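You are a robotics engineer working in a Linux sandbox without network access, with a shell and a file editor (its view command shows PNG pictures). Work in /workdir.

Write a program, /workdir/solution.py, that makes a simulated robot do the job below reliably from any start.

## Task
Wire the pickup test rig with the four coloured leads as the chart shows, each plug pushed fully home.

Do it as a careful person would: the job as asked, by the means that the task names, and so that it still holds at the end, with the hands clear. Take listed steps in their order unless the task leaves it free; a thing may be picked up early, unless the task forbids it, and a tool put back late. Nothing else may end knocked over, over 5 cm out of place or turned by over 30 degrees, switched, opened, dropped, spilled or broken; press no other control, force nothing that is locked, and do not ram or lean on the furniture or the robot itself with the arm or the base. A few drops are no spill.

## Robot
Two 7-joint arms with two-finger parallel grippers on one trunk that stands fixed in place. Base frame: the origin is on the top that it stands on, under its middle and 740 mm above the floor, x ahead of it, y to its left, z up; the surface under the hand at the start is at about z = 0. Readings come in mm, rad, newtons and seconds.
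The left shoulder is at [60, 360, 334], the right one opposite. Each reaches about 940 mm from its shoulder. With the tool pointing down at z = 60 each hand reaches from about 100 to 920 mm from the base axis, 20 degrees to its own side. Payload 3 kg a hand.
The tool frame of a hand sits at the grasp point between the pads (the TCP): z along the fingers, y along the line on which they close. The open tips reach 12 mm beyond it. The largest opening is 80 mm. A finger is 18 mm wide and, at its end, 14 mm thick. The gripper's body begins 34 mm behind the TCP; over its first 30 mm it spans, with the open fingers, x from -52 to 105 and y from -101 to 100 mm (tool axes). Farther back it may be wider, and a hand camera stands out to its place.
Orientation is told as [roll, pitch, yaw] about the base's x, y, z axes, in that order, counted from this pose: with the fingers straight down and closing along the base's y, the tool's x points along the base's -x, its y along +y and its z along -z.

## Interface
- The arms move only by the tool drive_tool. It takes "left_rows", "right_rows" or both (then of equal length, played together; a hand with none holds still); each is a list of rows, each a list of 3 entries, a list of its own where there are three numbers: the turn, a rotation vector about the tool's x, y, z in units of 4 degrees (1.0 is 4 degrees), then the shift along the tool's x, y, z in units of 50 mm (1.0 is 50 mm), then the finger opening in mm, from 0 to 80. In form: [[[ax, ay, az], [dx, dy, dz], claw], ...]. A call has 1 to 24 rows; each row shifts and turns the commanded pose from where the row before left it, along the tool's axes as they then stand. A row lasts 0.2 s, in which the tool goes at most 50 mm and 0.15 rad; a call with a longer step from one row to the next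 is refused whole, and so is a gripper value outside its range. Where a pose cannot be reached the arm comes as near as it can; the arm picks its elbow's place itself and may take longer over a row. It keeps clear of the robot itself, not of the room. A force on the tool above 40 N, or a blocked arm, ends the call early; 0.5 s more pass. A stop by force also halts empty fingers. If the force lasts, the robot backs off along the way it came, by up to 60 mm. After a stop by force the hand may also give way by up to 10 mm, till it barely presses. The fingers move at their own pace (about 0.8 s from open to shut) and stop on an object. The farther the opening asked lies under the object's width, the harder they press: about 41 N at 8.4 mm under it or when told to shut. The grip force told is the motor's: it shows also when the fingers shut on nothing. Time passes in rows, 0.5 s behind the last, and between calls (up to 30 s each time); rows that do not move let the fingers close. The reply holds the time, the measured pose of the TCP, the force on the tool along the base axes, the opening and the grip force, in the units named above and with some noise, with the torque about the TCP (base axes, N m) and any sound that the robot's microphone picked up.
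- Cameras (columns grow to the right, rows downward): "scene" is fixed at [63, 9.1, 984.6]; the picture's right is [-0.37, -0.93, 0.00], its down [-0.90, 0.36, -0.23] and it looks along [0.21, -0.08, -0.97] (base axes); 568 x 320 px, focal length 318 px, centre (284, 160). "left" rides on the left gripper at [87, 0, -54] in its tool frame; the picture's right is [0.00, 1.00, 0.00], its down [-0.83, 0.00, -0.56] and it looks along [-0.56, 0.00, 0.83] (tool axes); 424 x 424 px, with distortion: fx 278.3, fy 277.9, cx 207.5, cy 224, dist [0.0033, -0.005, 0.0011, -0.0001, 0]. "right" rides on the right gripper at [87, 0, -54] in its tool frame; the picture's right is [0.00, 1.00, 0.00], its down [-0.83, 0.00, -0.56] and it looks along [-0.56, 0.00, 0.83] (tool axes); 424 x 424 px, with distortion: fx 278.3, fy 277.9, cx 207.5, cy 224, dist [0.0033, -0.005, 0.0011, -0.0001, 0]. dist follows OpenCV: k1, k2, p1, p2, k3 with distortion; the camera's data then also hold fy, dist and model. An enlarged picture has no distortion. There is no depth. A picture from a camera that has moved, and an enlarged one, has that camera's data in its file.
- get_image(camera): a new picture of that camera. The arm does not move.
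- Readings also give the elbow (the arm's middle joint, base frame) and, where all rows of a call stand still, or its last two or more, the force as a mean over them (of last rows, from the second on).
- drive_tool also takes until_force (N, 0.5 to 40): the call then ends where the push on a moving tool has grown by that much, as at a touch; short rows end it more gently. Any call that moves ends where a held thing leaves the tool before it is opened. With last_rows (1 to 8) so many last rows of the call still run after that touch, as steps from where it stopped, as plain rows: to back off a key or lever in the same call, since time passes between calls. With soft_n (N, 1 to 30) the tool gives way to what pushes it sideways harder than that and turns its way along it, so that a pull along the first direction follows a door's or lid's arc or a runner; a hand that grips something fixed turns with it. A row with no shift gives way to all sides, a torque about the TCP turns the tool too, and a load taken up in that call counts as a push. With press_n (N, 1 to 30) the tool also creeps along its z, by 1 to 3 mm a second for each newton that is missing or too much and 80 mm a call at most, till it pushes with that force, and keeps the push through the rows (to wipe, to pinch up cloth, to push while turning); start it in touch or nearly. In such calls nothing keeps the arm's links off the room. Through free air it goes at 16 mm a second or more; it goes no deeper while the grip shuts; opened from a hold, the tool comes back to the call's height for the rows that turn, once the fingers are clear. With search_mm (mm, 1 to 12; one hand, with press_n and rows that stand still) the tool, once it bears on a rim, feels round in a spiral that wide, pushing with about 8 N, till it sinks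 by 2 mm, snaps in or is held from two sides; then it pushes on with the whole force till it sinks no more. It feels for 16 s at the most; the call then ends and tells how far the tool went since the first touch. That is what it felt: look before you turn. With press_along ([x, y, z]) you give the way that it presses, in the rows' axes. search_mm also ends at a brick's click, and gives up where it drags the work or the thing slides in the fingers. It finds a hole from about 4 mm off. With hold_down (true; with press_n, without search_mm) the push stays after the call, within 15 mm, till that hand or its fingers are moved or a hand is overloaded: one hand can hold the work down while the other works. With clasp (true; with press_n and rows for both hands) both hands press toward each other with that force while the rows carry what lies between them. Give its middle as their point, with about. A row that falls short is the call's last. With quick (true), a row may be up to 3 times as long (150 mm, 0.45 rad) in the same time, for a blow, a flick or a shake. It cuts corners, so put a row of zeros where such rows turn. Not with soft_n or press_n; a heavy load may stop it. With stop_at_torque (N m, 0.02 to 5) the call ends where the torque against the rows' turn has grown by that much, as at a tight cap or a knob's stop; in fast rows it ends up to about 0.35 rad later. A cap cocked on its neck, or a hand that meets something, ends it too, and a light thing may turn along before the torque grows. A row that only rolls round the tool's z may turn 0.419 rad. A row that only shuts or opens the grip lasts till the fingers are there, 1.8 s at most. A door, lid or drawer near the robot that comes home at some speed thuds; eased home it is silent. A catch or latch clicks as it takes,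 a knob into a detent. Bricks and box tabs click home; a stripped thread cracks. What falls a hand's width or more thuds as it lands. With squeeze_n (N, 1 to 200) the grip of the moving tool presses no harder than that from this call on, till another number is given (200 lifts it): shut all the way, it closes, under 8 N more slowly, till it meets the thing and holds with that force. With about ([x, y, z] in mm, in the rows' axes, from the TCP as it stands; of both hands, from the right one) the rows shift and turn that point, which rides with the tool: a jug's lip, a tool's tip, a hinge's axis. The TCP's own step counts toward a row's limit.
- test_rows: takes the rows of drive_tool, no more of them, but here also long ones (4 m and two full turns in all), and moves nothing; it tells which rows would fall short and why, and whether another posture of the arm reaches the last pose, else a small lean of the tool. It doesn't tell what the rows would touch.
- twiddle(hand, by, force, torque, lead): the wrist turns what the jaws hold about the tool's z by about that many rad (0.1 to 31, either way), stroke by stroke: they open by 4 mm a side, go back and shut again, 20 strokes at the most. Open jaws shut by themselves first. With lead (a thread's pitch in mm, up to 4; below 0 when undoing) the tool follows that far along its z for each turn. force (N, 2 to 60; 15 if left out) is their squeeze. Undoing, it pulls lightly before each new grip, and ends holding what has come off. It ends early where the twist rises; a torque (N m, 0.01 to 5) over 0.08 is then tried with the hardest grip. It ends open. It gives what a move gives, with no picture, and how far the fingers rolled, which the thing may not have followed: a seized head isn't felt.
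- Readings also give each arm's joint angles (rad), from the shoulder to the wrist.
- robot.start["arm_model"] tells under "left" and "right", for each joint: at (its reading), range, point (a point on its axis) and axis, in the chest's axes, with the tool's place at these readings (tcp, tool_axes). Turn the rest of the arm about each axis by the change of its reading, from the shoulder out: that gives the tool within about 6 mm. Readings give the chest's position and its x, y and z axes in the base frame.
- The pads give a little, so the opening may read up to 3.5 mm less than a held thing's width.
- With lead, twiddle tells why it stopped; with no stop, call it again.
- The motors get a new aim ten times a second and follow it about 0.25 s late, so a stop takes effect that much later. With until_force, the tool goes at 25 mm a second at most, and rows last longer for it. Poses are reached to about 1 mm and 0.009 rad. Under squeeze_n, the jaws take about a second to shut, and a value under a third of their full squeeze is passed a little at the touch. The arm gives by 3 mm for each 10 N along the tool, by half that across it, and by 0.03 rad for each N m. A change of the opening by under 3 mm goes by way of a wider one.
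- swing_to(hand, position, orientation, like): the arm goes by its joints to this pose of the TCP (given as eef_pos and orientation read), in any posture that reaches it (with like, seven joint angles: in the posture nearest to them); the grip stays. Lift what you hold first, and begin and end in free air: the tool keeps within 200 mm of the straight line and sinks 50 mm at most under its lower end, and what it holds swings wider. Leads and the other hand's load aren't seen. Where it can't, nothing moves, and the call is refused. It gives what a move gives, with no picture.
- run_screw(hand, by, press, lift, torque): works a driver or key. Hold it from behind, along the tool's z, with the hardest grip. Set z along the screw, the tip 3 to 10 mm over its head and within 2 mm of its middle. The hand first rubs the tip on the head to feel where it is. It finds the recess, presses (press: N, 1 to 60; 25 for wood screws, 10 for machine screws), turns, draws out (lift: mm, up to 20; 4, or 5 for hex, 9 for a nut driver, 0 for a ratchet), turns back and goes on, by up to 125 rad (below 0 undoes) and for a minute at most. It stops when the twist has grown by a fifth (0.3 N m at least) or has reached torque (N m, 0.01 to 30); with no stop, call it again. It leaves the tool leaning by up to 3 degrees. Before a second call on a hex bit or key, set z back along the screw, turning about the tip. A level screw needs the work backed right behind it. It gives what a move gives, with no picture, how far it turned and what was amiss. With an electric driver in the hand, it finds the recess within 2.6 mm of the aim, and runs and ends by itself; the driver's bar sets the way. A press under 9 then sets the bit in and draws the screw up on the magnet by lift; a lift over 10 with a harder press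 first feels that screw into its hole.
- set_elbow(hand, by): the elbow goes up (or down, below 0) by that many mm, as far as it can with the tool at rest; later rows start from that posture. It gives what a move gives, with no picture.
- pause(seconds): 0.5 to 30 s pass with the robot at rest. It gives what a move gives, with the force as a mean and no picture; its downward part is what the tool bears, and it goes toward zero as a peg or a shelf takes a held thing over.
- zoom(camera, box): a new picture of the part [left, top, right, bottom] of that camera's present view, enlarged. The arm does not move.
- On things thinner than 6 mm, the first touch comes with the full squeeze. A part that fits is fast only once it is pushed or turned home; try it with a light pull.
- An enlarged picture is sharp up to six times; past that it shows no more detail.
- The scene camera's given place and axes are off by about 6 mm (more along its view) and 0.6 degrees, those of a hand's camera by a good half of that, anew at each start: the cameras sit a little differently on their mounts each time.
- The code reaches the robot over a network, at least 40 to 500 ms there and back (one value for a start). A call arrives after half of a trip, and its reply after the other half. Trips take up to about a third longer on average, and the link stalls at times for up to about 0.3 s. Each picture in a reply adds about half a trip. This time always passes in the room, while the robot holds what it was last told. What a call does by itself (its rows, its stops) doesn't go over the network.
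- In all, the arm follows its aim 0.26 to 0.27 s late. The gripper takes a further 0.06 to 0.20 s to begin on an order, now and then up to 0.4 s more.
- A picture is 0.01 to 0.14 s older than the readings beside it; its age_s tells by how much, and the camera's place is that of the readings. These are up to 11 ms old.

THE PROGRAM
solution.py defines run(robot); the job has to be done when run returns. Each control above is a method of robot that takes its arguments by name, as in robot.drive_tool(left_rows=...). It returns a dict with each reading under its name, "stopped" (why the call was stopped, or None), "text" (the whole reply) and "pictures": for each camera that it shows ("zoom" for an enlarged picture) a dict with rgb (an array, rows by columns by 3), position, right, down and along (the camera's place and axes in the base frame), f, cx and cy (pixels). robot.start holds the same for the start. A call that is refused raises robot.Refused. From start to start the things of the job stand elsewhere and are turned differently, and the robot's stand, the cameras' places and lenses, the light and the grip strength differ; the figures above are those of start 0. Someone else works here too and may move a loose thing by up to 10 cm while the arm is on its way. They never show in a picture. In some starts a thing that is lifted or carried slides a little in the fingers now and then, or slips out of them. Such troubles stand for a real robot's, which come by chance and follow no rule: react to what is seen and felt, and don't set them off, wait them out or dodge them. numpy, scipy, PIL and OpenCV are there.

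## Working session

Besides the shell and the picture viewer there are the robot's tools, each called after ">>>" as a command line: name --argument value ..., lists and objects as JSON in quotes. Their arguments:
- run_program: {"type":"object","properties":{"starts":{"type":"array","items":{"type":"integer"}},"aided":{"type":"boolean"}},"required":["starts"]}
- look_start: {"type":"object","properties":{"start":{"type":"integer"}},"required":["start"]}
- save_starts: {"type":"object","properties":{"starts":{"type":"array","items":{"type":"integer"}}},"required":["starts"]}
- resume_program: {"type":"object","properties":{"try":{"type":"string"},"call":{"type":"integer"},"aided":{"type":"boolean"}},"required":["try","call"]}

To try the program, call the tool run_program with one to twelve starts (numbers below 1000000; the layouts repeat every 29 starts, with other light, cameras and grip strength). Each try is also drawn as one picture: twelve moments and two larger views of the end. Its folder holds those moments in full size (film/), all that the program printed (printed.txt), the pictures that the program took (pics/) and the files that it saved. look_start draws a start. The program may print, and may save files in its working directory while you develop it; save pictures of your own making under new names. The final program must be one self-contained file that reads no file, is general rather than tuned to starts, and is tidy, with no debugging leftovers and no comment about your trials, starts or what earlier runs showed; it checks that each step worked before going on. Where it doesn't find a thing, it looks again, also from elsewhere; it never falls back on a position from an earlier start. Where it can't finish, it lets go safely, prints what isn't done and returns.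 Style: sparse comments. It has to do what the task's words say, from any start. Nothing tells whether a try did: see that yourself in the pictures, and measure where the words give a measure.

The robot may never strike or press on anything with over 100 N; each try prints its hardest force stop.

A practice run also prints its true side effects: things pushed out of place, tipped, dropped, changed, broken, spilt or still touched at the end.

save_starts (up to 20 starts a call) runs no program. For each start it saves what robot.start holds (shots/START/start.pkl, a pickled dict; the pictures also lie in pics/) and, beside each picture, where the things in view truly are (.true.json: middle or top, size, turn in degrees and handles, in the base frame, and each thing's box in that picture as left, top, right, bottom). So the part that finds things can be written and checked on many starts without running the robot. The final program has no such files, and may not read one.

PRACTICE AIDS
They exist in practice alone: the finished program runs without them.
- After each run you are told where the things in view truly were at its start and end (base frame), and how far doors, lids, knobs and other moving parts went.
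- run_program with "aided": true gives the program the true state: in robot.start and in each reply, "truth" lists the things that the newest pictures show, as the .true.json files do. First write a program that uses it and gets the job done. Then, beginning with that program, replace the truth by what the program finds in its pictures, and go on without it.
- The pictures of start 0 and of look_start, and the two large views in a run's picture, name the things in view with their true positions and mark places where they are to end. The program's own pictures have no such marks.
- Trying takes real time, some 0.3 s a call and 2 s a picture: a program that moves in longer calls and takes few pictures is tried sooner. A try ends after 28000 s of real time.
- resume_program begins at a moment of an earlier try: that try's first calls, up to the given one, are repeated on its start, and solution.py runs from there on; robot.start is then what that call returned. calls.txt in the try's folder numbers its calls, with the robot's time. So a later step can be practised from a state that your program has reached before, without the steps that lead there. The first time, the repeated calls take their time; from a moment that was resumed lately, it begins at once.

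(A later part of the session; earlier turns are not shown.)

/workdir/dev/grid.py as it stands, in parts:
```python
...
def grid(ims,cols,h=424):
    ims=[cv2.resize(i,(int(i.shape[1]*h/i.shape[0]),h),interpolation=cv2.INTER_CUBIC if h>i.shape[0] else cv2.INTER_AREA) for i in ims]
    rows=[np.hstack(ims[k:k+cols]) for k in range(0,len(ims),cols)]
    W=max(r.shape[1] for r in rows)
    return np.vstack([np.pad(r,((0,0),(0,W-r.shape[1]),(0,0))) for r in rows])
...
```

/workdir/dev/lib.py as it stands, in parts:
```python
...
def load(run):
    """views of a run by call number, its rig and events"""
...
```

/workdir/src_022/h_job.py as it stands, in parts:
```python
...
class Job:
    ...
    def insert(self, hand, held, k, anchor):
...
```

```bash
cd /workdir && awk '$1>=227 && $1<=312' runs/023_start21/log.txt | sed 's/ q \[[^]]*\]//; s/swing err \[[^]]*\]/sw/' | grep -v '   look' | cut -c1-230
```

```text
227 431.1 < find [[<yellow [360.8 -15.3   7. ] [-0.159 -0.987  0.   ] 0.87> [v226 v227]]]
227 431.1       truth [([410.0, 90.0, 51.0], 0), ([361.0, -16.0, 7.0], 90)]
227 431.1    plan <yellow [360.8 -15.3   7. ] [-0.159 -0.987  0.   ] 0.87> <G right [355.7 -39.3  16.6] (6.4, 0, 20.0, array([ -8. ,   0. , 104.8]), 10.4)> 0.3s
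227 431.1    plan <yellow [360.8 -15.3   7. ] [-0.159 -0.987  0.   ] 0.87> <G right [355.7 -39.3  16.6] (6.4, 0, 20.0, array([ -8. ,   0. , 104.8]), 10.4)> 0.4s
227 431.1 > fetch [yellow]
228 439.4      . l 0 sw [329.3 -15.8 330. ] F [ 0.4 -0.6 -0.1] g 79.8
230 439.4 > find [yellow]
232 439.4 < find [[<yellow [360.  -15.6   7. ] [-0.146 -0.989  0.   ] 0.87> [v231 v232]]]
232 439.4       truth [([410.0, 90.0, 51.0], 0), ([361.0, -16.0, 7.0], 90)]
235 445.4      . l 0 sw [420.3 330.1 500.1] F [0.9 0.  0.6] g 79.8
235 445.4    plan <yellow [360.  -15.6   7. ] [-0.146 -0.989  0.   ] 0.87> <G right [355.1 -39.7  16.6] (6.4, 0, 20.0, array([ -8. ,   0. , 105.6]), 6.9)> 0.4s
235 445.4 > wire [<G right [355.1 -39.7  16.6] (6.4, 0, 20.0, array([ -8. ,   0. , 105.6]), 6.9)>]
235 445.4 > look_again [<G right [355.1 -39.7  16.6] (6.4, 0, 20.0, array([ -8. ,   0. , 105.6]), 6.9)> <function shaft_grips at 0x7f987814ad40>]
236 449.6      . r 0 sw [355.  -39.5 204.6] F [ 0.  -0.1 -0.7] g 80.2
237 451.0      . r 1  [355.2 -39.7 204.6] F [-0.3 -0.1  0.4] g 19.5
238 452.1      . r 0 sw [355.  -39.6 121.8] F [ 0.1  0.5 -0.2] g 19.5
239 452.1    plan <yellow [361.2 -14.3   7. ] [-0.135 -0.991  0.   ] 0.87> <G right [356.6 -38.2  16.6] (6.4, 0, 20.0, array([-8. ,  0. , 94.2]), 7.2)> 0.4s
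239 452.1 < look_again <G right [356.6 -38.2  16.6] (6.4, 0, 20.0, array([-8. ,  0. , 94.2]), 7.2)>
239 452.1 > take [<G right [356.6 -38.2  16.6] (6.4, 0, 20.0, array([-8. ,  0. , 94.2]), 7.2)>]
240 455.8      . r 0 sw [355.9 -37.4  36.9] F [ 1.6 -0.4  0.4] g 19.5 stopped (right hand): the force on the tool passed its limit at 40 N (the readings are from after the stop)
240 455.8 !! take the right hand was stopped: stopped (right hand): the force on the tool passed its limit at 40 N (the readings are from after the stop); the commanded pose is now the measured one
242 455.8 !! wire the right hand was stopped: stopped (right hand): the force on the tool passed its limit at 40 N (the readings are from after the stop); the commanded pose is now the measured one
242 455.8 !! fetch the right hand was stopped: stopped (right hand): the force on the tool passed its limit at 40 N (the readings are from after the stop); the commanded pose is now the measured one
243 463.4      . r 15 {'until_force': 5} [356.3 -37.7 205.5] F [ 0.  -0.1 -0.6] g 19.5
244 465.8      . r 0 sw [ 419.6 -330.2  500.5] F [-0.3 -0.8 -0.1] g 19.5
245 467.2      . r 1  [ 419.8 -330.   500.3] F [ 0.8 -0.4  0. ] g 80.0
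245 467.2 > inspect []
247 467.2    height yellow 90 -1.2 [51.0]
249 467.2    height white -193 -0.3 [51.0]
249 467.2    seated [1, 6] {}
249 467.2 > step []
251 467.2 > find [yellow]
253 467.2 < find [[<yellow [360.9 -15.5   7. ] [-0.143 -0.99   0.   ] 0.87> [v252 v253]]]
253 467.2       truth [([410.0, 90.0, 51.0], 0), ([361.0, -16.0, 7.0], 90)]
253 467.2    plan <yellow [360.9 -15.5   7. ] [-0.143 -0.99   0.   ] 0.87> <G left [356.1 -39.7  16.6] (6.4, 0, 20.0, array([ -8. ,   0. , 105.8]), 9.1)> 0.4s
253 467.2 > wire [<G left [356.1 -39.7  16.6] (6.4, 0, 20.0, array([ -8. ,   0. , 105.8]), 9.1)>]
253 467.2 > look_again [<G left [356.1 -39.7  16.6] (6.4, 0, 20.0, array([ -8. ,   0. , 105.8]), 9.1)> <function shaft_grips at 0x7f987814ad40>]
254 474.1      . l 0 sw [355.9 -39.8 205. ] F [ 0.3 -0.8  0.2] g 79.8
255 475.7      . l 1  [356.1 -39.6 205. ] F [-0.2  0.4  0.1] g 20.0
256 476.9      . l 0 sw [355.6 -39.5 121.7] F [-1.  -0.2 -0.7] g 20.0
257 476.9    plan <yellow [361.1 -13.6   7. ] [-0.144 -0.99   0.   ] 0.88> <G left [356.3 -37.5  16.6] (6.4, 0, 20.0, array([-8. ,  0. , 93.7]), 7.4)> 0.3s
257 476.9 < look_again <G left [356.3 -37.5  16.6] (6.4, 0, 20.0, array([-8. ,  0. , 93.7]), 7.4)>
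257 476.9 > take [<G left [356.3 -37.5  16.6] (6.4, 0, 20.0, array([-8. ,  0. , 93.7]), 7.4)>]
258 479.9      . l 0 sw [357.8 -39.6  54.9] F [-0.9 -0.6 -0.2] g 20.0 stopped (left hand): the force on the tool passed its limit at 51 N (the readings are from after the stop)
258 479.9 !! take the left hand was stopped: stopped (left hand): the force on the tool passed its limit at 51 N (the readings are from after the stop); the commanded pose is now the measured one
260 479.9 !! wire the left hand was stopped: stopped (left hand): the force on the tool passed its limit at 51 N (the readings are from after the stop); the commanded pose is now the measured one
261 486.7      . l 13 {'until_force': 5} [359.5 -41.2 204.1] F [0.4 0.5 0.9] g 20.0
262 489.7      . l 0 sw [419.8 330.3 500.5] F [ 0.1 -0.1  0.2] g 20.0
263 491.1      . l 1  [420.  330.3 500.2] F [ 0.5 -0.3  0.5] g 80.1
263 491.1 > inspect []
265 491.1    height yellow 90 -0.9 [51.0]
267 491.1    height white -193 -0.8 [51.0]
267 491.1    seated [1, 6] {}
267 491.1 > step []
269 491.1 > find [yellow]
271 491.1 < find [[<yellow [360.8 -15.4   7. ] [-0.136 -0.991  0.   ] 0.86> [v270 v271]]]
271 491.1       truth [([410.0, 90.0, 51.0], 0), ([361.0, -16.0, 7.0], 90)]
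271 491.1    plan <yellow [360.8 -15.4   7. ] [-0.136 -0.991  0.   ] 0.86> None 0.0s
271 491.1    plan <yellow [360.8 -15.4   7. ] [-0.136 -0.991  0.   ] 0.86> None 0.0s
271 491.1 > fetch [yellow]
272 498.9      . l 0 sw [329.4 -15.3 329.7] F [-0.6  1.   0.5] g 80.1
274 498.9 > find [yellow]
276 498.9 < find [[<yellow [360.6 -15.3   7. ] [-0.14 -0.99  0.  ] 0.86> [v275 v276]]]
276 498.9       truth [([410.0, 90.0, 51.0], 0), ([361.0, -16.0, 7.0], 90)]
279 505.0      . l 0 sw [419.7 329.9 500.2] F [0.8 0.6 0.4] g 80.1
279 505.0    plan <yellow [360.6 -15.3   7. ] [-0.14 -0.99  0.  ] 0.86> None 0.0s
280 505.0 > relocate [<yellow [360.6 -15.3   7. ] [-0.14 -0.99  0.  ] 0.86>]
280 505.0    plan <yellow [360.6 -15.3   7. ] [-0.14 -0.99  0.  ] 0.86> <G right [356.9  -5.7  23.1] (34.0, 0, 44.0, array([  0.,   0., 172.]), 5.3)> 0.1s
280 505.0    trace 222 [366.5  23.    6.3] [338.4 203.5  23.1] [ 6.  5.  4. 18. 40. 50. 47. 27.]
280 505.0    plan <yellow [368.1  34.8   6. ] [-0.095 -0.996  0.   ] 0.00> <G right [349.9 180.2  48.3] (4.4, 180.0, 26.0, array([  0. ,   0. , 131.1]), 13.7)> 0.5s
280 505.0 > open_spot [<yellow [360.6 -15.3   7. ] [-0.14 -0.99  0.  ] 0.86> <G right [349.9 180.2  48.3] (4.4, 180.0, 26.0, array([  0. ,   0. , 131.1]), 13.7)> v277]
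280 505.0    plan <yellow [299.7 -75.    7. ] [-0.14 -0.99  0.  ] 0.00> <G right [296.3 -98.8  13.4] (6.4, 0, 20.0, array([ 0.,  0., 82.]), 1.6)> 0.1s
280 505.0 < open_spot [-61.  -59.7   0. ]
280 505.0 > carry [<G right [349.9 180.2  48.3] (4.4, 180.0, 26.0, array([  0. ,   0. , 131.1]), 13.7)> <yellow [360.6 -15.3   7. ] [-0.14 -0.99  0.  ] 0.86> [-61.  -59.7   0. ]]
280 505.0 > take [<G right [349.9 180.2  48.3] (4.4, 180.0, 26.0, array([  0. ,   0. , 131.1]), 13.7)>]
281 525.1      . r 0 sw [349.7 180.6 204.8] F [1.3 0.3 0.9] g 80.0
282 526.5      . r 1  [349.5 180.7 204.5] F [ 0.3 -0.5 -0.5] g 25.8
283 527.4      . r 0 sw [349.8 180.3 153.8] F [ 0.4  0.7 -0.7] g 25.8
284 529.2      . r 0 sw [349.8 179.8  66.4] F [0.6 0.  0. ] g 25.8
285 530.8      . r 5 {'until_force': 4} [350.  181.3  49.2] F [-0.8  2.4  2.3] g 25.8
286 531.6      . r 1  [349.4 180.7  49.7] F [-0.6  2.1  1.6] g 25.8
287 532.6      . r 1  [349.5 180.7  50.1] F [ 0.6 -0.5  1.2] g 0.0
288 534.6      . r 1  [349.3 180.9  49. ] F [-1.4  0.8  0.7] g 25.9
288 534.6 !! take the fingers did not close on what they should
290 534.6 !! carry the fingers did not close on what they should
290 534.6 !! relocate the fingers did not close on what they should
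290 534.6 !! fetch the fingers did not close on what they should
291 541.6      . r 13 {'until_force': 5} [349.9 180.  204.7] F [ 0.7 -1.   0.1] g 25.9
292 544.1      . r 0 sw [ 419.9 -330.3  499.2] F [ 0.5 -0.7  0.8] g 25.9
293 545.5      . r 1  [ 419.9 -330.3  499.2] F [-0.2 -0.8 -0.1] g 80.1
293 545.5 > inspect []
295 545.5    height yellow 90 -0.7 [51.0]
297 545.5    height white -193 0.7 [51.0]
297 545.5    seated [1, 6] {}
297 545.5 > step []
299 545.5 > find [yellow]
301 545.5 < find [[<yellow [356.8 -15.5   7. ] [-0.135 -0.991  0.   ] 0.85> [v300 v301]]]
301 545.5       truth [([410.0, 90.0, 51.0], 1), ([357.0, -15.0, 7.0], 90)]
301 545.5    plan <yellow [356.8 -15.5   7. ] [-0.135 -0.991  0.   ] 0.85> <G right [352.3 -39.6  16.6] (6.4, 0, 20.0, array([ -8. ,   0. , 106.2]), 7.8)> 0.4s
301 545.5 > wire [<G right [352.3 -39.6  16.6] (6.4, 0, 20.0, array([ -8. ,   0. , 106.2]), 7.8)>]
301 545.5 > look_again [<G right [352.3 -39.6  16.6] (6.4, 0, 20.0, array([ -8. ,   0. , 106.2]), 7.8)> <function shaft_grips at 0x7f987814ad40>]
302 551.6      . r 0 sw [352.5 -39.9 204.7] F [ 0.1 -0.3 -0.8] g 80.1
303 553.2      . r 1  [352.2 -39.8 204.2] F [ 0.3 -0.8  0.6] g 19.8
304 554.3      . r 0 sw [352.2 -39.1 121.1] F [-0.3 -0.6 -0.1] g 19.8
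305 554.3    plan <yellow [357.3 -13.8   7. ] [-0.129 -0.992  0.   ] 0.86> <G right [352.9 -37.8  16.6] (6.4, 0, 20.0, array([-8. ,  0. , 94.6]), 6.4)> 0.4s
305 554.3 < look_again <G right [352.9 -37.8  16.6] (6.4, 0, 20.0, array([-8. ,  0. , 94.6]), 6.4)>
305 554.3 > take [<G right [352.9 -37.8  16.6] (6.4, 0, 20.0, array([-8. ,  0. , 94.6]), 6.4)>]
306 557.6      . r 0 sw [352.8 -37.4  33.4] F [0.1 0.6 0.2] g 19.8
307 559.1      . r 5 {'until_force': 4} [353.2 -36.7  25.1] F [-0.1 -0.5 -0.4] g 19.8 stopped in row 4 (right hand): the force on the tool changed by as much as was asked
308 560.2      . r 3 {'until_force': 4} [353.3 -36.7  24.2] F [ 0.9  2.5 -0.5] g 19.8 stopped in row 3 (right hand): the force on the tool changed by as much as was asked
309 561.0      . r 1  [353.2 -36.7  24.2] F [ 1.1  2.  -0.5] g 19.7
309 561.0 !! take the fingers came down on something
311 561.0 !! wire the fingers came down on something
312 562.7      . r 15 {'until_force': 5} [353.  -37.8  37.5] F [0.1 0.4 1. ] g 19.8 stopped in row 2 (right hand): the force on the tool changed by as much as was asked
```

```bash
cd /workdir && for s in 1 2 7 10 16 21; do echo == $s; grep -A14 '> take \[<G [a-z]* \[[^]]*\] (34.0' runs/023_start$s/log.txt | sed 's/ q \[[^]]*\]//; s/swing err \[[^]]*\]/sw/' | grep -v '   look' | cut -c1-170 | head -34; done
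```

```text
== 1
== 2
 91 169.0 > take [<G left [ 352.5 -186.2   23.1] (34.0, 0, 44.0, array([   0. ,    0. , -170.2]), 3.3)>]
 92 172.4      . l 0 sw [ 352.4 -186.4   40.1] F [ 0.6 -0.2  0.8] g 44.0
 93 174.2      . l 5 {'until_force': 4} [ 352.3 -186.2   23. ] F [0.1 0.5 0.1] g 44.0
 94 175.4      . l 1  [ 352.3 -186.3   23.9] F [-0.7  0.2  2.8] g 31.5
 95 176.9      . l 2 {'until_force': 5} [ 352.1 -186.2   42.9] F [-0.5  1.1 -1.4] g 31.5
 96 180.0      . l 7 {'until_force': 5} [ 298.6 -159.5   43.4] F [-0.6 -0.4 -1. ] g 31.5
 97 181.8      . l 5 {'until_force': 4} [ 298.8 -159.    24. ] F [ 0.8 -0.3  0.5] g 31.5
 98 183.1      . l 1  [ 298.3 -159.2   24. ] F [-0.2 -0.3 -0.1] g 44.3
 99 191.1      . l 16 {'until_force': 5} [ 298.5 -158.7  204.6] F [-0.6 -0.3 -0.1] g 44.3
100 193.9      . l 0 sw [419.9 330.  499.7] F [-0.1  0.3  0. ] g 44.3
101 195.3      . l 1  [419.9 329.9 499.7] F [ 0.1  0.8 -0.1] g 80.0
101 195.3 > inspect []
103 195.3    height white -290 -1.0 [51.0]
== 7
== 10
== 16
298 474.2 > take [<G left [361.9  11.7  23.1] (34.0, 0, 44.0, array([   0. ,    0. , -176.8]), 3.8)>]
299 477.6      . l 0 sw [361.8  11.2  40. ] F [ 0.7  0.  -0.7] g 43.8
300 479.2      . l 5 {'until_force': 4} [362.   11.3  24. ] F [0.  0.1 0.2] g 43.8
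301 480.3      . l 1  [362.1  11.3  24.1] F [ 0.8 -0.2  1.1] g 31.6
302 481.7      . l 2 {'until_force': 5} [362.7  12.1  42.9] F [-0.1 -0.6  0.2] g 31.6
303 486.4      . l 10 {'until_force': 5} [276.2 -39.5  42.3] F [ 0.2 -0.3  1. ] g 31.6
304 488.1      . l 5 {'until_force': 4} [276.2 -39.8  24. ] F [ 0.4 -0.7  0.6] g 31.6
305 489.1      . l 1  [276.4 -39.5  23.9] F [0.2 0.8 0.4] g 43.5
306 496.9      . l 16 {'until_force': 5} [277.2 -40.5 205.4] F [-0.1  0.  -0.3] g 43.5
307 499.3      . l 0 sw [419.7 330.1 500.4] F [-0.2 -0.8 -0.5] g 43.5
308 500.6      . l 1  [419.9 329.8 500.3] F [ 0.  -0.1  0.1] g 79.9
308 500.6 > inspect []
310 500.6    height yellow 40 -1.3 [51.0]
== 21
495 870.8 > take [<G left [ 350.3 -150.2   23.1] (34.0, 0, 44.0, array([0. , 0. , 3.6]), 2.9)>]
496 874.0      . l 0 sw [ 350.4 -150.1   40.7] F [-0.1  0.9  1.3] g 44.4
497 875.6      . l 5 {'until_force': 4} [ 350.5 -150.5   23.5] F [ 0.6 -0.1  0.2] g 44.4
498 876.6      . l 1  [ 350.5 -150.4   23.6] F [-0.5 -0.2  0. ] g 31.3
499 878.0      . l 2 {'until_force': 5} [ 350.3 -150.    43. ] F [ 1.1  0.2 -0.4] g 31.3
500 882.5      . l 11 {'until_force': 5} [ 251.  -159.9   42.3] F [ 0.3 -0.2  0. ] g 31.3
501 884.1      . l 5 {'until_force': 4} [ 251.5 -160.    24. ] F [-0.3 -0.2  0.4] g 31.3
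502 885.1      . l 1  [ 251.5 -160.    23.9] F [ 0.5  0.6 -0.3] g 44.4
503 892.9      . l 16 {'until_force': 5} [ 250.  -159.1  204.4] F [-0.5  0.   0.6] g 44.4
504 897.9      . l 0 sw [419.9 330.4 500.3] F [-1.4 -0.1  0. ] g 44.4
505 899.1      . l 1  [419.9 330.4 500.3] F [ 0.6 -0.6  0.1] g 79.8
505 899.1 > inspect []
507 899.1    height red 150 -2.1 [51.0]
--
608 1029.6 > take [<G right [357.7  -5.1  23.1] (34.0, 0, 44.0, array([  0. ,   0. , 172.2]), 7.8)>]
609 1032.1      . r 0 sw [357.5  -4.5  39.9] F [-0.5  0.9 -0.2] g 43.6
610 1033.7      . r 5 {'until_force': 4} [357.2  -4.9  23.1] F [-0.2  0.4  0.8] g 43.6
611 1034.7      . r 1  [357.3  -4.7  23.6] F [ 0.7 -0.1  1.5] g 31.4
612 1036.1      . r 2 {'until_force': 5} [357.3  -5.1  42.8] F [-0.2  0.4  0.3] g 31.4
613 1040.3      . r 11 {'until_force': 5} [280.4   5.5  43.2] F [ 2.7 -1.7 -0.2] g 31.4 stopped in row 10 (right hand): the force on the tool changed by as much as was as
614 1041.9      . r 5 {'until_force': 4} [280.6   5.   25.3] F [ 6.4 -2.   2.5] g 31.4
615 1043.3      . r 1  [281.7   4.5  25.8] F [ 4.8 -3.3  2.1] g 44.1
616 1048.3      . r 16 {'until_force': 5} [278.3   6.  123.5] F [ 4.6 -2.6 -1.5] g 44.0 stopped in row 10 (right hand): the force on the tool changed by as much as was as
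617 1049.8      . r 7 {'until_force': 5} [279.4   4.8 136.7] F [ 6.2 -2.8 -2.8] g 44.0 stopped in row 2 (right hand): the force on the tool changed by as much as was aske
618 1051.6      . r 3 {'until_force': 5} [278.7   5.7 107.5] F [ 1.7 -0.1 -1. ] g 44.1
619 1052.6      . r 1  [278.9   5.4 107.3] F [ 0.6 -1.9 -0.2] g 50.2
620 1053.9      . r 4 {'until_force': 5} [271.6   4.6 107.3] F [ 5.  -2.3 -0.7] g 50.2 stopped in row 2 (right hand): the force on the tool changed by as much as was aske
621 1055.6      . r 9 {'until_force': 5} [273.    3.8 124. ] F [ 6.9 -3.  -2.8] g 50.1 stopped in row 3 (right hand): the force on the tool changed by as much as was aske
622 1057.0      . r 7 {'until_force': 5} [275.2   2.2 131.7] F [ 6.6 -2.7 -3. ] g 50.1 stopped in row 2 (right hand): the force on the tool changed by as much as was aske
```

```bash
cd /workdir && python3 - <<'EOF'
import json,glob
f=sorted(glob.glob('shots/21/pics/*scene*.true.json')+glob.glob('shots/21/*scene*.true.json'))[0]
d=json.load(open(f)); d=d.get('things',d) if isinstance(d,dict) else d
for t in d: print({k:v for k,v in t.items() if k not in('box',)})
EOF
```

```text
{'name': 'red patch lead', 'centre': [209.0, 125.0, 3.0], 'corners': [[173.0, 202.0, 2.0], [212.0, 21.0, 7.0], [251.0, 30.0, 7.0], [203.0, 212.0, 2.0]], 'top_z': 7.0}
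{'name': 'red jack plug', 'centre': [219.0, -12.0, 7.0], 'size': [14.0, 14.0, 72.0], 'yaw': -160.0, 'tilt': 90, 'foot_top_z': [0.0, 14.0]}
{'name': 'red jack plug', 'centre': [258.0, -3.0, 7.0], 'size': [14.0, 14.0, 72.0], 'yaw': -10.0, 'tilt': 90, 'foot_top_z': [0.0, 14.0]}
{'name': 'yellow patch lead', 'centre': [326.0, 117.0, 3.0], 'corners': [[303.0, 200.0, 2.0], [312.0, 15.0, 7.0], [352.0, 17.0, 7.0], [335.0, 204.0, 2.0]], 'top_z': 7.0}
{'name': 'yellow jack plug', 'centre': [314.0, -19.0, 7.0], 'size': [14.0, 14.0, 72.0], 'yaw': -170.0, 'tilt': 90, 'foot_top_z': [0.0, 14.0]}
{'name': 'yellow jack plug', 'centre': [354.0, -17.0, 7.0], 'size': [14.0, 14.0, 72.0], 'yaw': -164.0, 'tilt': 90, 'foot_top_z': [0.0, 14.0]}
{'name': 'blue patch lead', 'centre': [297.0, -320.0, 3.0], 'corners': [[232.0, -236.0, 7.0], [316.0, -406.0, 2.0], [347.0, -398.0, 2.0], [273.0, -223.0, 7.0]], 'top_z': 7.0}
{'name': 'blue jack plug', 'centre': [211.0, -209.0, 7.0], 'size': [14.0, 14.0, 72.0], 'yaw': 22.0, 'tilt': 90, 'foot_top_z': [0.0, 14.0]}
{'name': 'blue jack plug', 'centre': [257.0, -193.0, 7.0], 'size': [14.0, 14.0, 72.0], 'yaw': -44.0, 'tilt': 90, 'foot_top_z': [0.0, 14.0]}
{'name': 'white patch lead', 'centre': [348.0, -267.0, 4.0], 'corners': [[320.0, -171.0, 7.0], [345.0, -359.0, 4.0], [370.0, -354.0, 5.0], [357.0, -161.0, 7.0]], 'top_z': 7.0}
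{'name': 'white jack plug', 'centre': [312.0, -138.0, 7.0], 'size': [14.0, 14.0, 72.0], 'yaw': -161.0, 'tilt': 90, 'foot_top_z': [0.0, 14.0]}
{'name': 'white jack plug', 'centre': [357.0, -127.0, 7.0], 'size': [14.0, 14.0, 72.0], 'yaw': -175.0, 'tilt': 90, 'foot_top_z': [0.0, 14.0]}
{'name': 'wiring chart', 'centre': [604.0, -63.0, 133.0], 'size': [420.0, 183.0, 265.0], 'yaw': -93.0, 'tilt': 0, 'foot_top_z': [0.0, 265.0]}
{'name': 'pickup cover', 'centre': [385.0, 355.0, 17.0], 'size': [72.0, 40.0, 17.0], 'yaw': -90.0, 'tilt': 0, 'foot_top_z': [9.0, 26.0]}
```

```bash
cd /workdir && awk '$1>=613 && $1<=660' runs/023_start21/log.txt | sed 's/ q \[[^]]*\]//; s/swing err \[[^]]*\]/sw/; s/the force on the tool changed by as much as was asked//' | grep -v '   look' | cut -c1-200 | head -60
```

```text
613 1040.3      . r 11 {'until_force': 5} [280.4   5.5  43.2] F [ 2.7 -1.7 -0.2] g 31.4 stopped in row 10 (right hand): 
614 1041.9      . r 5 {'until_force': 4} [280.6   5.   25.3] F [ 6.4 -2.   2.5] g 31.4
615 1043.3      . r 1  [281.7   4.5  25.8] F [ 4.8 -3.3  2.1] g 44.1
616 1048.3      . r 16 {'until_force': 5} [278.3   6.  123.5] F [ 4.6 -2.6 -1.5] g 44.0 stopped in row 10 (right hand): 
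617 1049.8      . r 7 {'until_force': 5} [279.4   4.8 136.7] F [ 6.2 -2.8 -2.8] g 44.0 stopped in row 2 (right hand): 
618 1051.6      . r 3 {'until_force': 5} [278.7   5.7 107.5] F [ 1.7 -0.1 -1. ] g 44.1
619 1052.6      . r 1  [278.9   5.4 107.3] F [ 0.6 -1.9 -0.2] g 50.2
620 1053.9      . r 4 {'until_force': 5} [271.6   4.6 107.3] F [ 5.  -2.3 -0.7] g 50.2 stopped in row 2 (right hand): 
621 1055.6      . r 9 {'until_force': 5} [273.    3.8 124. ] F [ 6.9 -3.  -2.8] g 50.1 stopped in row 3 (right hand): 
622 1057.0      . r 7 {'until_force': 5} [275.2   2.2 131.7] F [ 6.6 -2.7 -3. ] g 50.1 stopped in row 2 (right hand): 
623 1058.8      . r 3 {'until_force': 5} [272.5   3.4 103.9] F [ 2.3 -1.4 -0.4] g 50.3
624 1059.5      . r 1  [272.3   2.5 103.6] F [ 2.2 -1.2 -0.2] g 50.3
625 1061.0      . r 4 {'until_force': 5} [266.9  -4.3 103. ] F [ 4.9  1.3 -1.3] g 50.8 stopped in row 2 (right hand): 
626 1062.7      . r 9 {'until_force': 5} [268.6  -4.4 120.8] F [ 6.4  1.2 -2.1] g 50.8 stopped in row 3 (right hand): 
627 1064.0      . r 8 {'until_force': 5} [269.2  -4.1 127.1] F [ 8.9 -0.5 -4. ] g 50.8 stopped in row 2 (right hand): 
628 1065.8      . r 3 {'until_force': 5} [266.6  -3.2  98.7] F [ 4.  -0.1 -0.5] g 50.5
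629 1066.6      . r 1  [266.6  -3.2  98.6] F [ 3.7  0.  -0.5] g 50.5
630 1068.4      . r 4 {'until_force': 5} [267.6  15.1  98.3] F [ 3.9 -1.7 -0.5] g 50.5 stopped in row 3 (right hand): 
631 1070.1      . r 9 {'until_force': 5} [268.5  14.5 115.5] F [ 7.1  0.  -2.2] g 50.4 stopped in row 3 (right hand): 
632 1071.4      . r 8 {'until_force': 5} [269.9  14.  123.4] F [ 6.7 -0.3 -3.2] g 50.4 stopped in row 2 (right hand): 
633 1073.2      . r 3 {'until_force': 5} [268.8  14.1  94.1] F [ 2.   0.4 -0.4] g 50.4
634 1074.0      . r 1  [269.   13.9  94.2] F [ 2.2 -0.6 -0.2] g 50.4
635 1076.2      . r 4 {'until_force': 5} [269.4 -24.2  93.2] F [ 2.5  1.6 -0.7] g 50.4
636 1080.2      . r 10 {'until_force': 25} [277.1 -26.9 162.4] F [12.5  3.1 -7.1] g 50.9 stopped in row 8 (right hand): 
637 1082.4      . r 4 {'until_force': 25} [282.3 -28.6 175.4] F [ 13.1   3.9 -10. ] g 52.4 stopped in row 3 (right hand): the force on the tool passed its limit at 42 N (the readings are from after th
638 1083.7      . r 0 sw [357.6 -59.  231.5] F [  4.5  10.6 -14.7] g 58.4 stopped (right hand): the force on the tool passed its limit at 47 N (the readings are from after the stop)
639 1084.7      . r 4 {'until_force': 8} [357.  -57.6 228.2] F [  3.3  12.  -12.1] g 52.1 stopped in row 1 (right hand): 
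639 1084.7 > lay_down [right yellow]
640 1089.5      . r 0 sw [279.7  69.6 204.6] F [-0.1 -0.8  0.6] g 50.6
641 1094.3      . r 9 {'until_force': 8} [279.6  69.8 100. ] F [-0.7  0.6 -0.8] g 50.6
642 1099.5      . r 22 {'until_force': 4} [279.7  70.6  16.6] F [-0.2  0.5  2.3] g 50.6 stopped in row 22 (right hand): 
643 1100.5      . r 1 {'until_force': 4} [279.7  70.6  16.5] F [ 0.3 -0.6  0.7] g 50.6 stopped in row 1 (right hand): 
644 1101.5      . r 1  [279.7  70.7  16.7] F [-0.4  0.4  0.7] g 60.3
645 1109.6      . r 16 {'until_force': 5} [279.6  69.9 204.3] F [ 0.2  0.  -1.1] g 60.4
646 1113.4      . r 0 sw [ 420.3 -330.3  500.3] F [ 0.7 -0.5 -0.3] g 60.4
647 1114.6      . r 1  [ 420.4 -330.2  500.2] F [0.9 0.1 0.7] g 80.2
647 1114.6 > inspect []
649 1114.6    height red 150 -0.3 [52.0]
649 1114.6    height yellow 90 -1.4 [51.0]
649 1114.6    height blue 30 -0.8 [51.0]
651 1114.6    height blue -67 -0.3 [51.0]
651 1114.6    height red -109 -1.6 [52.0]
651 1114.6    height white -193 -1.0 [51.0]
653 1114.6    height white -290 -1.5 [51.0]
653 1114.6    seated [0, 1, 2, 3, 4, 6, 7] {}
653 1114.6 > step []
655 1114.6 > find [yellow]
657 1114.6 < find [[<yellow [280.7  -4.1   7. ] [-0.546 -0.838  0.   ] 0.67> [v656 v657]]]
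657 1114.6       truth [([410.0, 90.0, 51.0], 0), ([280.0, -5.0, 7.0], 90)]
657 1114.6    plan <yellow [280.7  -4.1   7. ] [-0.546 -0.838  0.   ] 0.67> <G right [268.7 -24.9  16.2] (6.4, 0, 14.0, array([ 8. ,  0. , 56.9]), 3.8)> 0.3s
657 1114.6 > wire [<G right [268.7 -24.9  16.2] (6.4, 0, 14.0, array([ 8. ,  0. , 56.9]), 3.8)>]
657 1114.6 > look_again [<G right [268.7 -24.9  16.2] (6.4, 0, 14.0, array([ 8. ,  0. , 56.9]), 3.8)> <function shaft_grips at 0x7f987814ad40>]
658 1120.5      . r 0 sw [268.8 -25.4 204.8] F [0.6 0.1 0.2] g 80.2
659 1121.9      . r 1  [268.8 -25.3 204.9] F [1.  0.7 0.2] g 14.2
660 1123.1      . r 0 sw [268.5 -24.8 121.3] F [-0.1  1.1  0.8] g 14.2
```

```bash
cd /workdir && awk '$1>=345 && $1<=463' runs/023_start7/log.txt | sed 's/swing err \[[^]]*\]/sw/; s/the force on the tool changed by as much as was asked//; s/{.until_force.: \([0-9]*\)}/u\1/' | grep -v '   look\|height\|seated\|> inspect' | awk '{ if ($1<380 || $1>392) sub(/ q \[[^]]*\]/,""); print}' | cut -c1-210 | head -130
```

```text
345 595.7 > relocate [<red [122.9 -18.7   7. ] [-0.776 -0.631  0.   ] 0.80>]
345 595.7    plan <red [122.9 -18.7   7. ] [-0.776 -0.631  0.   ] 0.80> None 0.9s
345 595.7    trace 222 [148.9   2.2   4.3] [286.7 149.5  15.1] [ 4.  5.  7.  8. 10.  4.  1. 10.]
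345 595.7    plan <red [158.2   9.8   6. ] [-0.757 -0.653  0.   ] 0.00> <G left [158.2   9.8  13.4] (4.4, 12.0, 26.0, array([   0. ,    0. , -139.2]), 1.9)> 0.2s
345 595.7 > open_spot [<red [122.9 -18.7   7. ] [-0.776 -0.631  0.   ] 0.80> <G left [158.2   9.8  13.4] (4.4, 12.0, 26.0, array([   0. ,    0. , -139.2]), 1.9)> v342]
345 595.7    plan <red [224.8 -25.    7. ] [-0.776 -0.631  0.   ] 0.00> <G right [206.2 -40.1  13.4] (6.4, 0, 20.0, array([ 0. ,  0. , 39.1]), 1.6)> 0.1s
345 595.7 < open_spot [101.9  -6.3   0. ]
345 595.7 > carry [<G left [158.2   9.8  13.4] (4.4, 12.0, 26.0, array([   0. ,    0. , -139.2]), 1.9)> <red [122.9 -18.7   7. ] [-0.776 -0.631  0.   ] 0.80> [101.9  -6.3   0. ]]
345 595.7 > take [<G left [158.2   9.8  13.4] (4.4, 12.0, 26.0, array([   0. ,    0. , -139.2]), 1.9)>]
346 614.9      . l 0 sw [356.8  13.6 366.4] F [0.2 1.  0.1] g 80.2
347 616.8      . l 0 sw [157.4  10.  204.7] F [-0.8  0.2 -0.2] g 80.2
348 618.2      . l 1  [157.5   9.8 204.8] F [-0.3  1.5  0.2] g 26.4
349 619.5      . l 0 sw [158.3  10.  118.4] F [-0.1 -0.3  0.2] g 26.4
350 621.1      . l 0 sw [158.3   9.8  31.1] F [ 0.2 -0.4  0.6] g 26.4
351 622.8      . l 5 u4 [157.8   9.9  13.9] F [ 0.9 -0.7  0.4] g 26.4
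352 624.1      . l 1  [157.8  10.   13.9] F [ 0.1 -0.6  1.2] g 3.5
353 632.4      . l 16 u5 [157.5   9.7 205.7] F [-0.4 -0.7 -0.4] g 3.5
354 637.1      . l 11 u5 [259.8   3.2 205. ] F [-0.3 -0.3 -0.5] g 3.5
355 645.5      . l 24 u4 [259.5   2.8  16.8] F [-0.5  0.   0.8] g 3.5
356 646.7      . l 1  [260.    3.1  15.9] F [0.2 0.4 0.3] g 26.2
357 654.9      . l 16 u5 [259.5   3.  204.6] F [-0.9  0.2 -0.8] g 26.1
358 657.8      . l 0 sw [420.5 329.4 499.3] F [-0.5 -0.3 -0.4] g 26.1
359 659.2      . l 1  [420.5 329.3 499.4] F [ 0.5 -0.2 -0.5] g 79.9
365 659.2 > step []
367 659.2 > find [red]
369 659.2 < find [[<red [217.8 -20.    7. ] [-0.332 -0.943  0.   ] 0.81> [v368 v369]]]
369 659.2       truth [([216.0, -21.0, 7.0], 90), ([360.0, 150.0, 51.0], 0)]
369 659.2    plan <red [217.8 -20.    7. ] [-0.332 -0.943  0.   ] 0.81> <G right [210.2 -41.4  14.4] (6.4, 0, 20.0, array([-0. , 10. , 70.6]), 1.6)> 0.2s
369 659.2 > wire [<G right [210.2 -41.4  14.4] (6.4, 0, 20.0, array([-0. , 10. , 70.6]), 1.6)>]
369 659.2 > look_again [<G right [210.2 -41.4  14.4] (6.4, 0, 20.0, array([-0. , 10. , 70.6]), 1.6)> <function shaft_grips at 0x7fb4324dad40>]
370 666.4      . r 0 sw [210.4 -41.5 204.9] F [ 0.4  0.2 -0.6] g 79.8
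371 667.7      . r 1  [210.4 -41.6 204.8] F [-0.7  0.2  0.9] g 20.0
372 669.0      . r 0 sw [210.4 -41.1 119.6] F [-0.2 -0.3 -0.5] g 20.0
373 669.0    plan <red [216.9 -19.8   7. ] [-0.357 -0.934  0.   ] 0.91> <G right [208.8 -41.   14.4] (6.4, 0, 20.0, array([-0. , 10. , 69.1]), 1.4)> 0.2s
373 669.0 < look_again <G right [208.8 -41.   14.4] (6.4, 0, 20.0, array([-0. , 10. , 69.1]), 1.4)>
373 669.0 > take [<G right [208.8 -41.   14.4] (6.4, 0, 20.0, array([-0. , 10. , 69.1]), 1.4)>]
374 672.2      . r 0 sw [208.9 -41.   31.1] F [-0.1  0.3  0.7] g 20.0
375 673.8      . r 5 u4 [208.9 -40.7  15.1] F [-0.5  1.   0.5] g 20.0
376 674.9      . r 1  [208.9 -40.8  15.1] F [-0.5 -0.1 -0.3] g 5.0
376 674.9 > lift [right red]
377 680.2      . r 10 u7 [208.6 -41.  130.4] F [-0.6 -0.6 -0.1] g 5.0
378 683.9      . r 7 u7 [216.8 -30.2 205.2] F [-0.8  0.6 -0.6] g 5.0
378 683.9 > hand_over [right <red [-23.5  -0.    4.2] [ 0.985 -0.     0.17 ] 0.91> -75.0]
379 686.4      . r 0 sw [229.8 -50.4 234.7] F [-0.4 -0.3 -0.6] g 5.0
380 689.4      . l 0 sw [323.  -15.1 277.8] F [ 0.1 -0.2 -0.1] g 79.9 q [ 0.5  0.2  0.2  2.1  0.7  1.7 -1.1]
381 690.7      . l 1  [322.8 -14.7 277.9] F [ 0.3  1.  -0.9] g 38.5 q [ 0.5  0.2  0.2  2.1  0.7  1.7 -1.1]
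382 691.6      . l 0 sw [297.8 -20.5 263.5] F [0.1 0.2 0.1] g 38.5 q [ 0.5  0.2  0.2  2.1  0.7  1.6 -1.1]
383 693.9      . l 8 u8 [263.2 -27.7 244.1] F [-0.2  0.6 -0.3] g 38.5 q [ 0.5  0.2  0.2  2.2  0.8  1.5 -1.1]
384 695.2      . l 1  [263.4 -27.7 243.9] F [0.2 0.3 0.8] g 12.7 q [ 0.5  0.2  0.2  2.2  0.8  1.5 -1.1]
385 696.4      . r 1  [229.6 -50.2 235. ] F [ 0.4 -0.1 -1.1] g 35.9 q [ 1.2 -0.5 -0.   2.8 -0.5  0.8  1. ]
386 697.9      . l 4  [332.7 -12.9 282.7] F [ 0.7 -0.3  0.3] g 12.6 q [ 0.5  0.2  0.2  2.   0.7  1.7 -1.1]
386 697.9 !! hand_over the right arm has no free way
388 697.9 !! wire the right arm has no free way
389 704.0      . r 4 u8 [223.8 -54.3 267.5] F [-0.2 -0.3 -0.1] g 35.9 q [ 1.2 -0.6  0.   2.8 -0.5  0.9  1. ] the right upper arm leant on something, up to 24 N stopped in row 4 (right hand): the arm was blocked
390 706.9      . r 0 sw [ 322.3 -276.9  282. ] F [ 0.3 -0.4 -0.1] g 35.9 q [ 0.5 -0.5  0.1  2.7 -0.3  1.4 -0.5]
391 709.5      . r 0 sw [ 420.1 -329.8  499.8] F [-0.1 -0.3 -0.7] g 35.9 q [ 0.  -0.6  0.   2.2  0.   1.5 -1.9]
392 710.8      . r 1  [ 420.1 -329.6  499.7] F [-0.3  0.5 -0.6] g 80.0 q [ 0.  -0.6  0.   2.2  0.   1.5 -1.9]
393 713.1      . l 4 u8 [348.    9.5 310.9] F [ 1.  -0.1 -0.5] g 12.8
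393 713.1 > lay_down [left red]
394 717.5      . l 0 sw [230.   70.5 205.2] F [ 0.   0.8 -0.1] g 12.6
395 722.4      . l 9 u8 [230.   70.8 100.3] F [ 0.8  0.5 -0.2] g 12.6
396 726.6      . l 22 u4 [230.2  70.   38.3] F [-0.5  0.6 -0.1] g 12.6 stopped in row 18 (left hand): 
397 727.6      . l 7 u4 [230.4  70.   37.5] F [-0.1  1.2 -1.5] g 12.6 stopped in row 2 (left hand): 
398 728.7      . l 1  [230.4  69.9  37.6] F [0.4 0.4 0.1] g 22.8
399 736.1      . l 14 u5 [231.3  69.4 206.4] F [-0.5 -1.2  0. ] g 22.8
400 739.2      . l 0 sw [420.3 329.8 500.4] F [-0.8  0.1 -0.4] g 22.8
401 740.7      . l 1  [420.2 329.8 500.3] F [ 0.9  0.7 -0.5] g 80.0
407 740.7 > step []
409 740.7 > find [red]
413 740.7 < find [[<red [218.5  70.1   7. ] [-0.591  0.807  0.   ] 0.66> [v410 v411]]]
413 740.7       truth [([217.0, 69.0, 8.0], 82), ([360.0, 150.0, 51.0], 0)]
413 740.7    plan <red [218.5  70.1   7. ] [-0.591  0.807  0.   ] 0.66> <G left [205.1  88.4  14.4] (6.4, 0, 20.0, array([  0. ,  10. , -53.8]), 2.1)> 0.2s
413 740.7 > wire [<G left [205.1  88.4  14.4] (6.4, 0, 20.0, array([  0. ,  10. , -53.8]), 2.1)>]
413 740.7 > look_again [<G left [205.1  88.4  14.4] (6.4, 0, 20.0, array([  0. ,  10. , -53.8]), 2.1)> <function shaft_grips at 0x7fb4324dad40>]
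414 748.0      . l 0 sw [325.6 106.4 303.8] F [0.1 0.1 0. ] g 80.0
415 750.4      . l 0 sw [205.2  88.7 205.7] F [-0.1 -0.1 -0.2] g 80.0
416 751.9      . l 1  [205.   88.8 205.4] F [ 0.2 -0.7 -0.2] g 19.4
417 753.2      . l 0 sw [205.5  88.7 120. ] F [ 0.1 -0.6  0.2] g 19.4
418 753.2    plan <red [217.9  68.1   7. ] [-0.639  0.769  0.   ] 0.95> <G left [203.4  85.5  14.4] (6.4, 0, 20.0, array([  0. ,  10. , -50.3]), 2.1)> 0.1s
418 753.2 < look_again <G left [203.4  85.5  14.4] (6.4, 0, 20.0, array([  0. ,  10. , -50.3]), 2.1)>
418 753.2 > take [<G left [203.4  85.5  14.4] (6.4, 0, 20.0, array([  0. ,  10. , -50.3]), 2.1)>]
419 755.8      . l 0 sw [203.6  85.6  31.8] F [ 0.3 -0.6  0.3] g 19.4
420 757.5      . l 5 u4 [203.7  85.6  14.6] F [-0.5 -0.9 -0.2] g 19.4
421 758.7      . l 1  [203.8  85.6  14.4] F [-1.  -0.9  0.2] g 5.0
421 758.7 > lift [left red]
422 764.0      . l 10 u9 [203.5  85.9 130.5] F [-0.1  0.4 -0.6] g 5.0
423 767.6      . l 7 u9 [203.6  85.7 206.8] F [-0.4  0.3 -0.1] g 5.0
423 767.6 > hand_over [left <red [-23.4  -0.    3.3] [ 0.984 -0.     0.177] 0.95> -11.7]
424 769.9      . l 0 sw [229.8  50.2 235.4] F [-0.2  0.1 -0.2] g 5.0
425 771.9      . r 0 sw [316.    4.9 282.2] F [-0.4  0.6  1. ] g 80.0
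426 773.2      . r 1  [316.1   4.6 282.3] F [0.3 0.2 0.7] g 38.4
427 774.1      . r 0 sw [292.7  13.9 266.2] F [-0.1 -0.5  0.2] g 38.4
428 776.4      . r 8 u8 [263.   25.7 244.7] F [2.7 0.1 1.1] g 37.9
429 777.6      . r 1  [262.4  25.4 244.8] F [ 3.2 -0.5 -0.9] g 13.2
430 778.9      . l 1  [229.1  50.6 235.4] F [-0.2  0.2  0.2] g 35.8
431 780.4      . r 4  [324.6   0.9 287.9] F [ 0.  -0.3 -0.3] g 13.2
432 783.8      . l 0 sw [272.8  97.1 303.6] F [ 0.1 -0.8 -0.6] g 35.8
433 786.5      . l 0 sw [420.1 330.8 500.3] F [ 0.6 -0.7 -0.3] g 35.8
434 787.8      . l 1  [420.1 330.4 500.2] F [-0.5 -0.7  1.2] g 80.0
434 787.8 < hand_over <red [-7.   0.  17.5] [-0.383  0.     0.924] 0.95>
434 787.8 > insert [right <red [-7.   0.  17.5] [-0.383  0.     0.924] 0.95> 4]
435 791.1      . r 0 sw [ 360.  -108.8  212.4] F [ 0.1  2.7 -0.9] g 12.7
436 792.3      . r 0 sw [ 359.  -109.1  137.9] F [-1.1 -1.1 -1.4] g 12.7
437 793.3      . r 0 sw [ 360.  -109.1  103.7] F [-0.2  1.7  0.1] g 12.7
438 795.0      . r 5 u5 [ 360.3 -108.6   90. ] F [ 0.4 -1.1 -0.3] g 12.7 stopped in row 5 (right hand): 
438 795.0 > push_home [right <red [-7.   0.  17.5] [-0.383  0.     0.924] 0.95> 4 False]
439 798.5      . r 14 {'press_n': 18, 'soft_n': 1} [ 360.7 -108.3   71.3] F [-0.2  1.4 13. ] g 12.7 heard: snap
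440 800.2      . r 1  [ 360.8 -108.1   71.4] F [0.3 0.7 0.4] g 19.7
441 801.2      . r 0 sw [ 374.5 -108.3  103.8] F [-0.5  0.4  0.2] g 19.7
442 804.0      . r 9 u5 [ 363.4 -107.9  145.9] F [ 0.7  1.9 -3.1] g 19.7 stopped in row 5 (right hand): 
443 805.2      . r 5 u5 [ 363.7 -107.1  148.7] F [ 1.4  2.2 -3.9] g 19.7 stopped in row 1 (right hand): 
444 807.1      . r 3 u5 [ 363.8 -108.8  120.2] F [ 0.5 -0.7  0.5] g 19.7
445 808.4      . r 1  [ 363.  -107.5  118.8] F [ 1.8  4.  -4.9] g 49.1
446 809.8      . r 4 u5 [ 355.1 -106.7  118.8] F [ 2.7  4.8 -4.4] g 48.8 stopped in row 2 (right hand): 
447 811.0      . r 8 u5 [ 355.1 -106.3  119.2] F [ 2.8  5.1 -4.7] g 49.1 stopped in row 1 (right hand): 
448 812.1      . r 3 u5 [ 354.9 -106.1  117. ] F [1.2 4.9 0.3] g 49.2 stopped in row 2 (right hand): 
449 813.0      . r 1  [ 355.  -106.9  117.2] F [ 2.1  5.1 -1.1] g 49.1
450 814.2      . r 4 u5 [ 352.8 -108.   116.7] F [ 1.6  6.4 -2.3] g 48.7 stopped in row 2 (right hand): 
451 815.4      . r 8 u5 [ 353.1 -107.5  117.7] F [ 2.9  5.3 -3.9] g 48.8 stopped in row 1 (right hand): 
452 816.6      . r 3 u5 [ 353.3 -107.6  116.1] F [ 1.1  5.1 -0.8] g 48.8 stopped in row 2 (right hand): 
453 817.5      . r 1  [ 353.  -108.   115.8] F [ 1.4  5.8 -1.9] g 49.1
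454 819.9      . r 4 u5 [353.  -76.9 114.7] F [ 0.1 -3.3  0.7] g 50.5 stopped in row 4 (right hand): 
455 821.2      . r 8 u5 [353.  -76.7 120.5] F [-1.2 -0.6 -0.1] g 49.8 stopped in row 2 (right hand): 
456 822.6      . r 8 u5 [353.3 -76.1 130.2] F [ 1.3 -1.2 -1.7] g 49.8 stopped in row 2 (right hand): 
457 824.3      . r 3 u5 [352.1 -76.  115.4] F [-0.9  1.1  2.4] g 49.8 stopped in row 3 (right hand): 
458 825.2      . r 1  [352.1 -75.9 115.5] F [-0.7  1.5  2.2] g 49.8
459 827.7      . r 4 u5 [ 352.3 -110.4  115.4] F [-0.2  4.1  0.6] g 49.1 stopped in row 4 (right hand): 
460 829.7      . r 8 u25 [ 353.  -108.6  128.7] F [  4.3   6.7 -11.6] g 48.8 stopped in row 3 (right hand): 
461 832.0      . r 7 u25 [ 353.1 -107.4  137.5] F [  5.1   7.5 -15.1] g 46.1 stopped in row 3 (right hand): the force on the tool passed its limit at 43 N (the readings are from after the stop)
462 836.0      . r 0 sw [ 420.1 -329.7  500.1] F [-0.8  0.8 -1. ] g 47.2 heard: pop, thud
```

```bash
cd /workdir && ls runs/023_start7/ runs/023_start7/film; ls runs/023_start7/pics | grep -v 'json\|zoom' | tr '\n' ' '; grep -n "look" runs/023_start7/log.txt | awk '$1+0>0' | sed -n '1,400p' | awk -F: '{print $2}' | awk '$1>=380 && $1<=500' | tr '\n' ';' | cut -c1-1500
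```

```text
runs/023_start7/:
calls.txt
dbg.pkl
film
film.png
log.txt
pics
printed.txt
solution.py

runs/023_start7/film:
00_0s.png
01_42s.png
02_100s.png
03_149s.png
04_214s.png
05_315s.png
06_487s.png
07_691s.png
08_851s.png
09_996s.png
10_1238s.png
11_1382s.png
000_left.png 000_right.png 000_scene.png 115_left.png 117_right.png 142_left.png 144_right.png 433_left.png 434_right.png 671_left.png 672_right.png 704_left.png 705_right.png 728_left.png 729_right.png 761_left.png 762_right.png 787_left.png 788_right.png 402 740.7    look left inspect x4.5;403 740.7    look right inspect x5.1;404 740.7    look left inspect x5.0;405 740.7    look right inspect x4.2;406 740.7    look left inspect x6.0;407 740.7    look right inspect x6.0;408 740.7    look left step x2.4;409 740.7    look right step x2.2;410 740.7    look left find x6.0;411 740.7    look right find x6.0;412 740.7    look left find x6.0;413 740.7    look right find x6.0;413 740.7 > look_again [<G left [205.1  88.4  14.4] (6.4, 0, 20.0, array([  0. ,  10. , -53.8]), 2.1)> <function shaft_grips at 0x7fb4324dad40>];418 753.2    look left look_again x2.1;418 753.2 < look_again <G left [203.4  85.5  14.4] (6.4, 0, 20.0, array([  0. ,  10. , -50.3]), 2.1)>;464 837.4    look left inspect x4.5;465 837.4    look right inspect x5.1;466 837.4    look left inspect x5.0;467 837.4    look right inspect x4.2;467 837.4 > look_at_socket [4];469 842.8    look right look_at_socket x4.5;472 847.4    look right look_at_socket x4.6;475 851.0    look left inspect x6.1;476 851.0    look right inspect x6.0;477 851.0    look left step x2.4;478 851.0    look right step x2.2;479 851.0    look left find x6.0;480 851.0    look right find x6.0;481 851.0    look left find x6.0;482 851.0    look right find x6.0;483 851.0    look left find x6.0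;484 851.0    look right find x6.0;485 851.0    look left find x6.0;486 851.0    look right find x6.0;487 851.0    look left find x6.0;488 851.0    look right find x6.0;490 864.0    look right fetch x1.2;491 864.0    look l
```

```bash
cd /workdir && python3 - <<'EOF'
import cv2,sys
sys.path.insert(0,'dev'); from grid import grid
fs=['runs/023_start7/pics/433_left.png','runs/023_start7/pics/434_right.png','runs/023_start7/film/07_691s.png','runs/023_start7/film/08_851s.png']
ims=[cv2.imread(f) for f in fs]; print([i.shape for i in ims])
cv2.imwrite('v/t.png',grid(ims,2,600))
EOF
```

```text
[(424, 424, 3), (424, 424, 3), (400, 640, 3), (400, 640, 3)]
```

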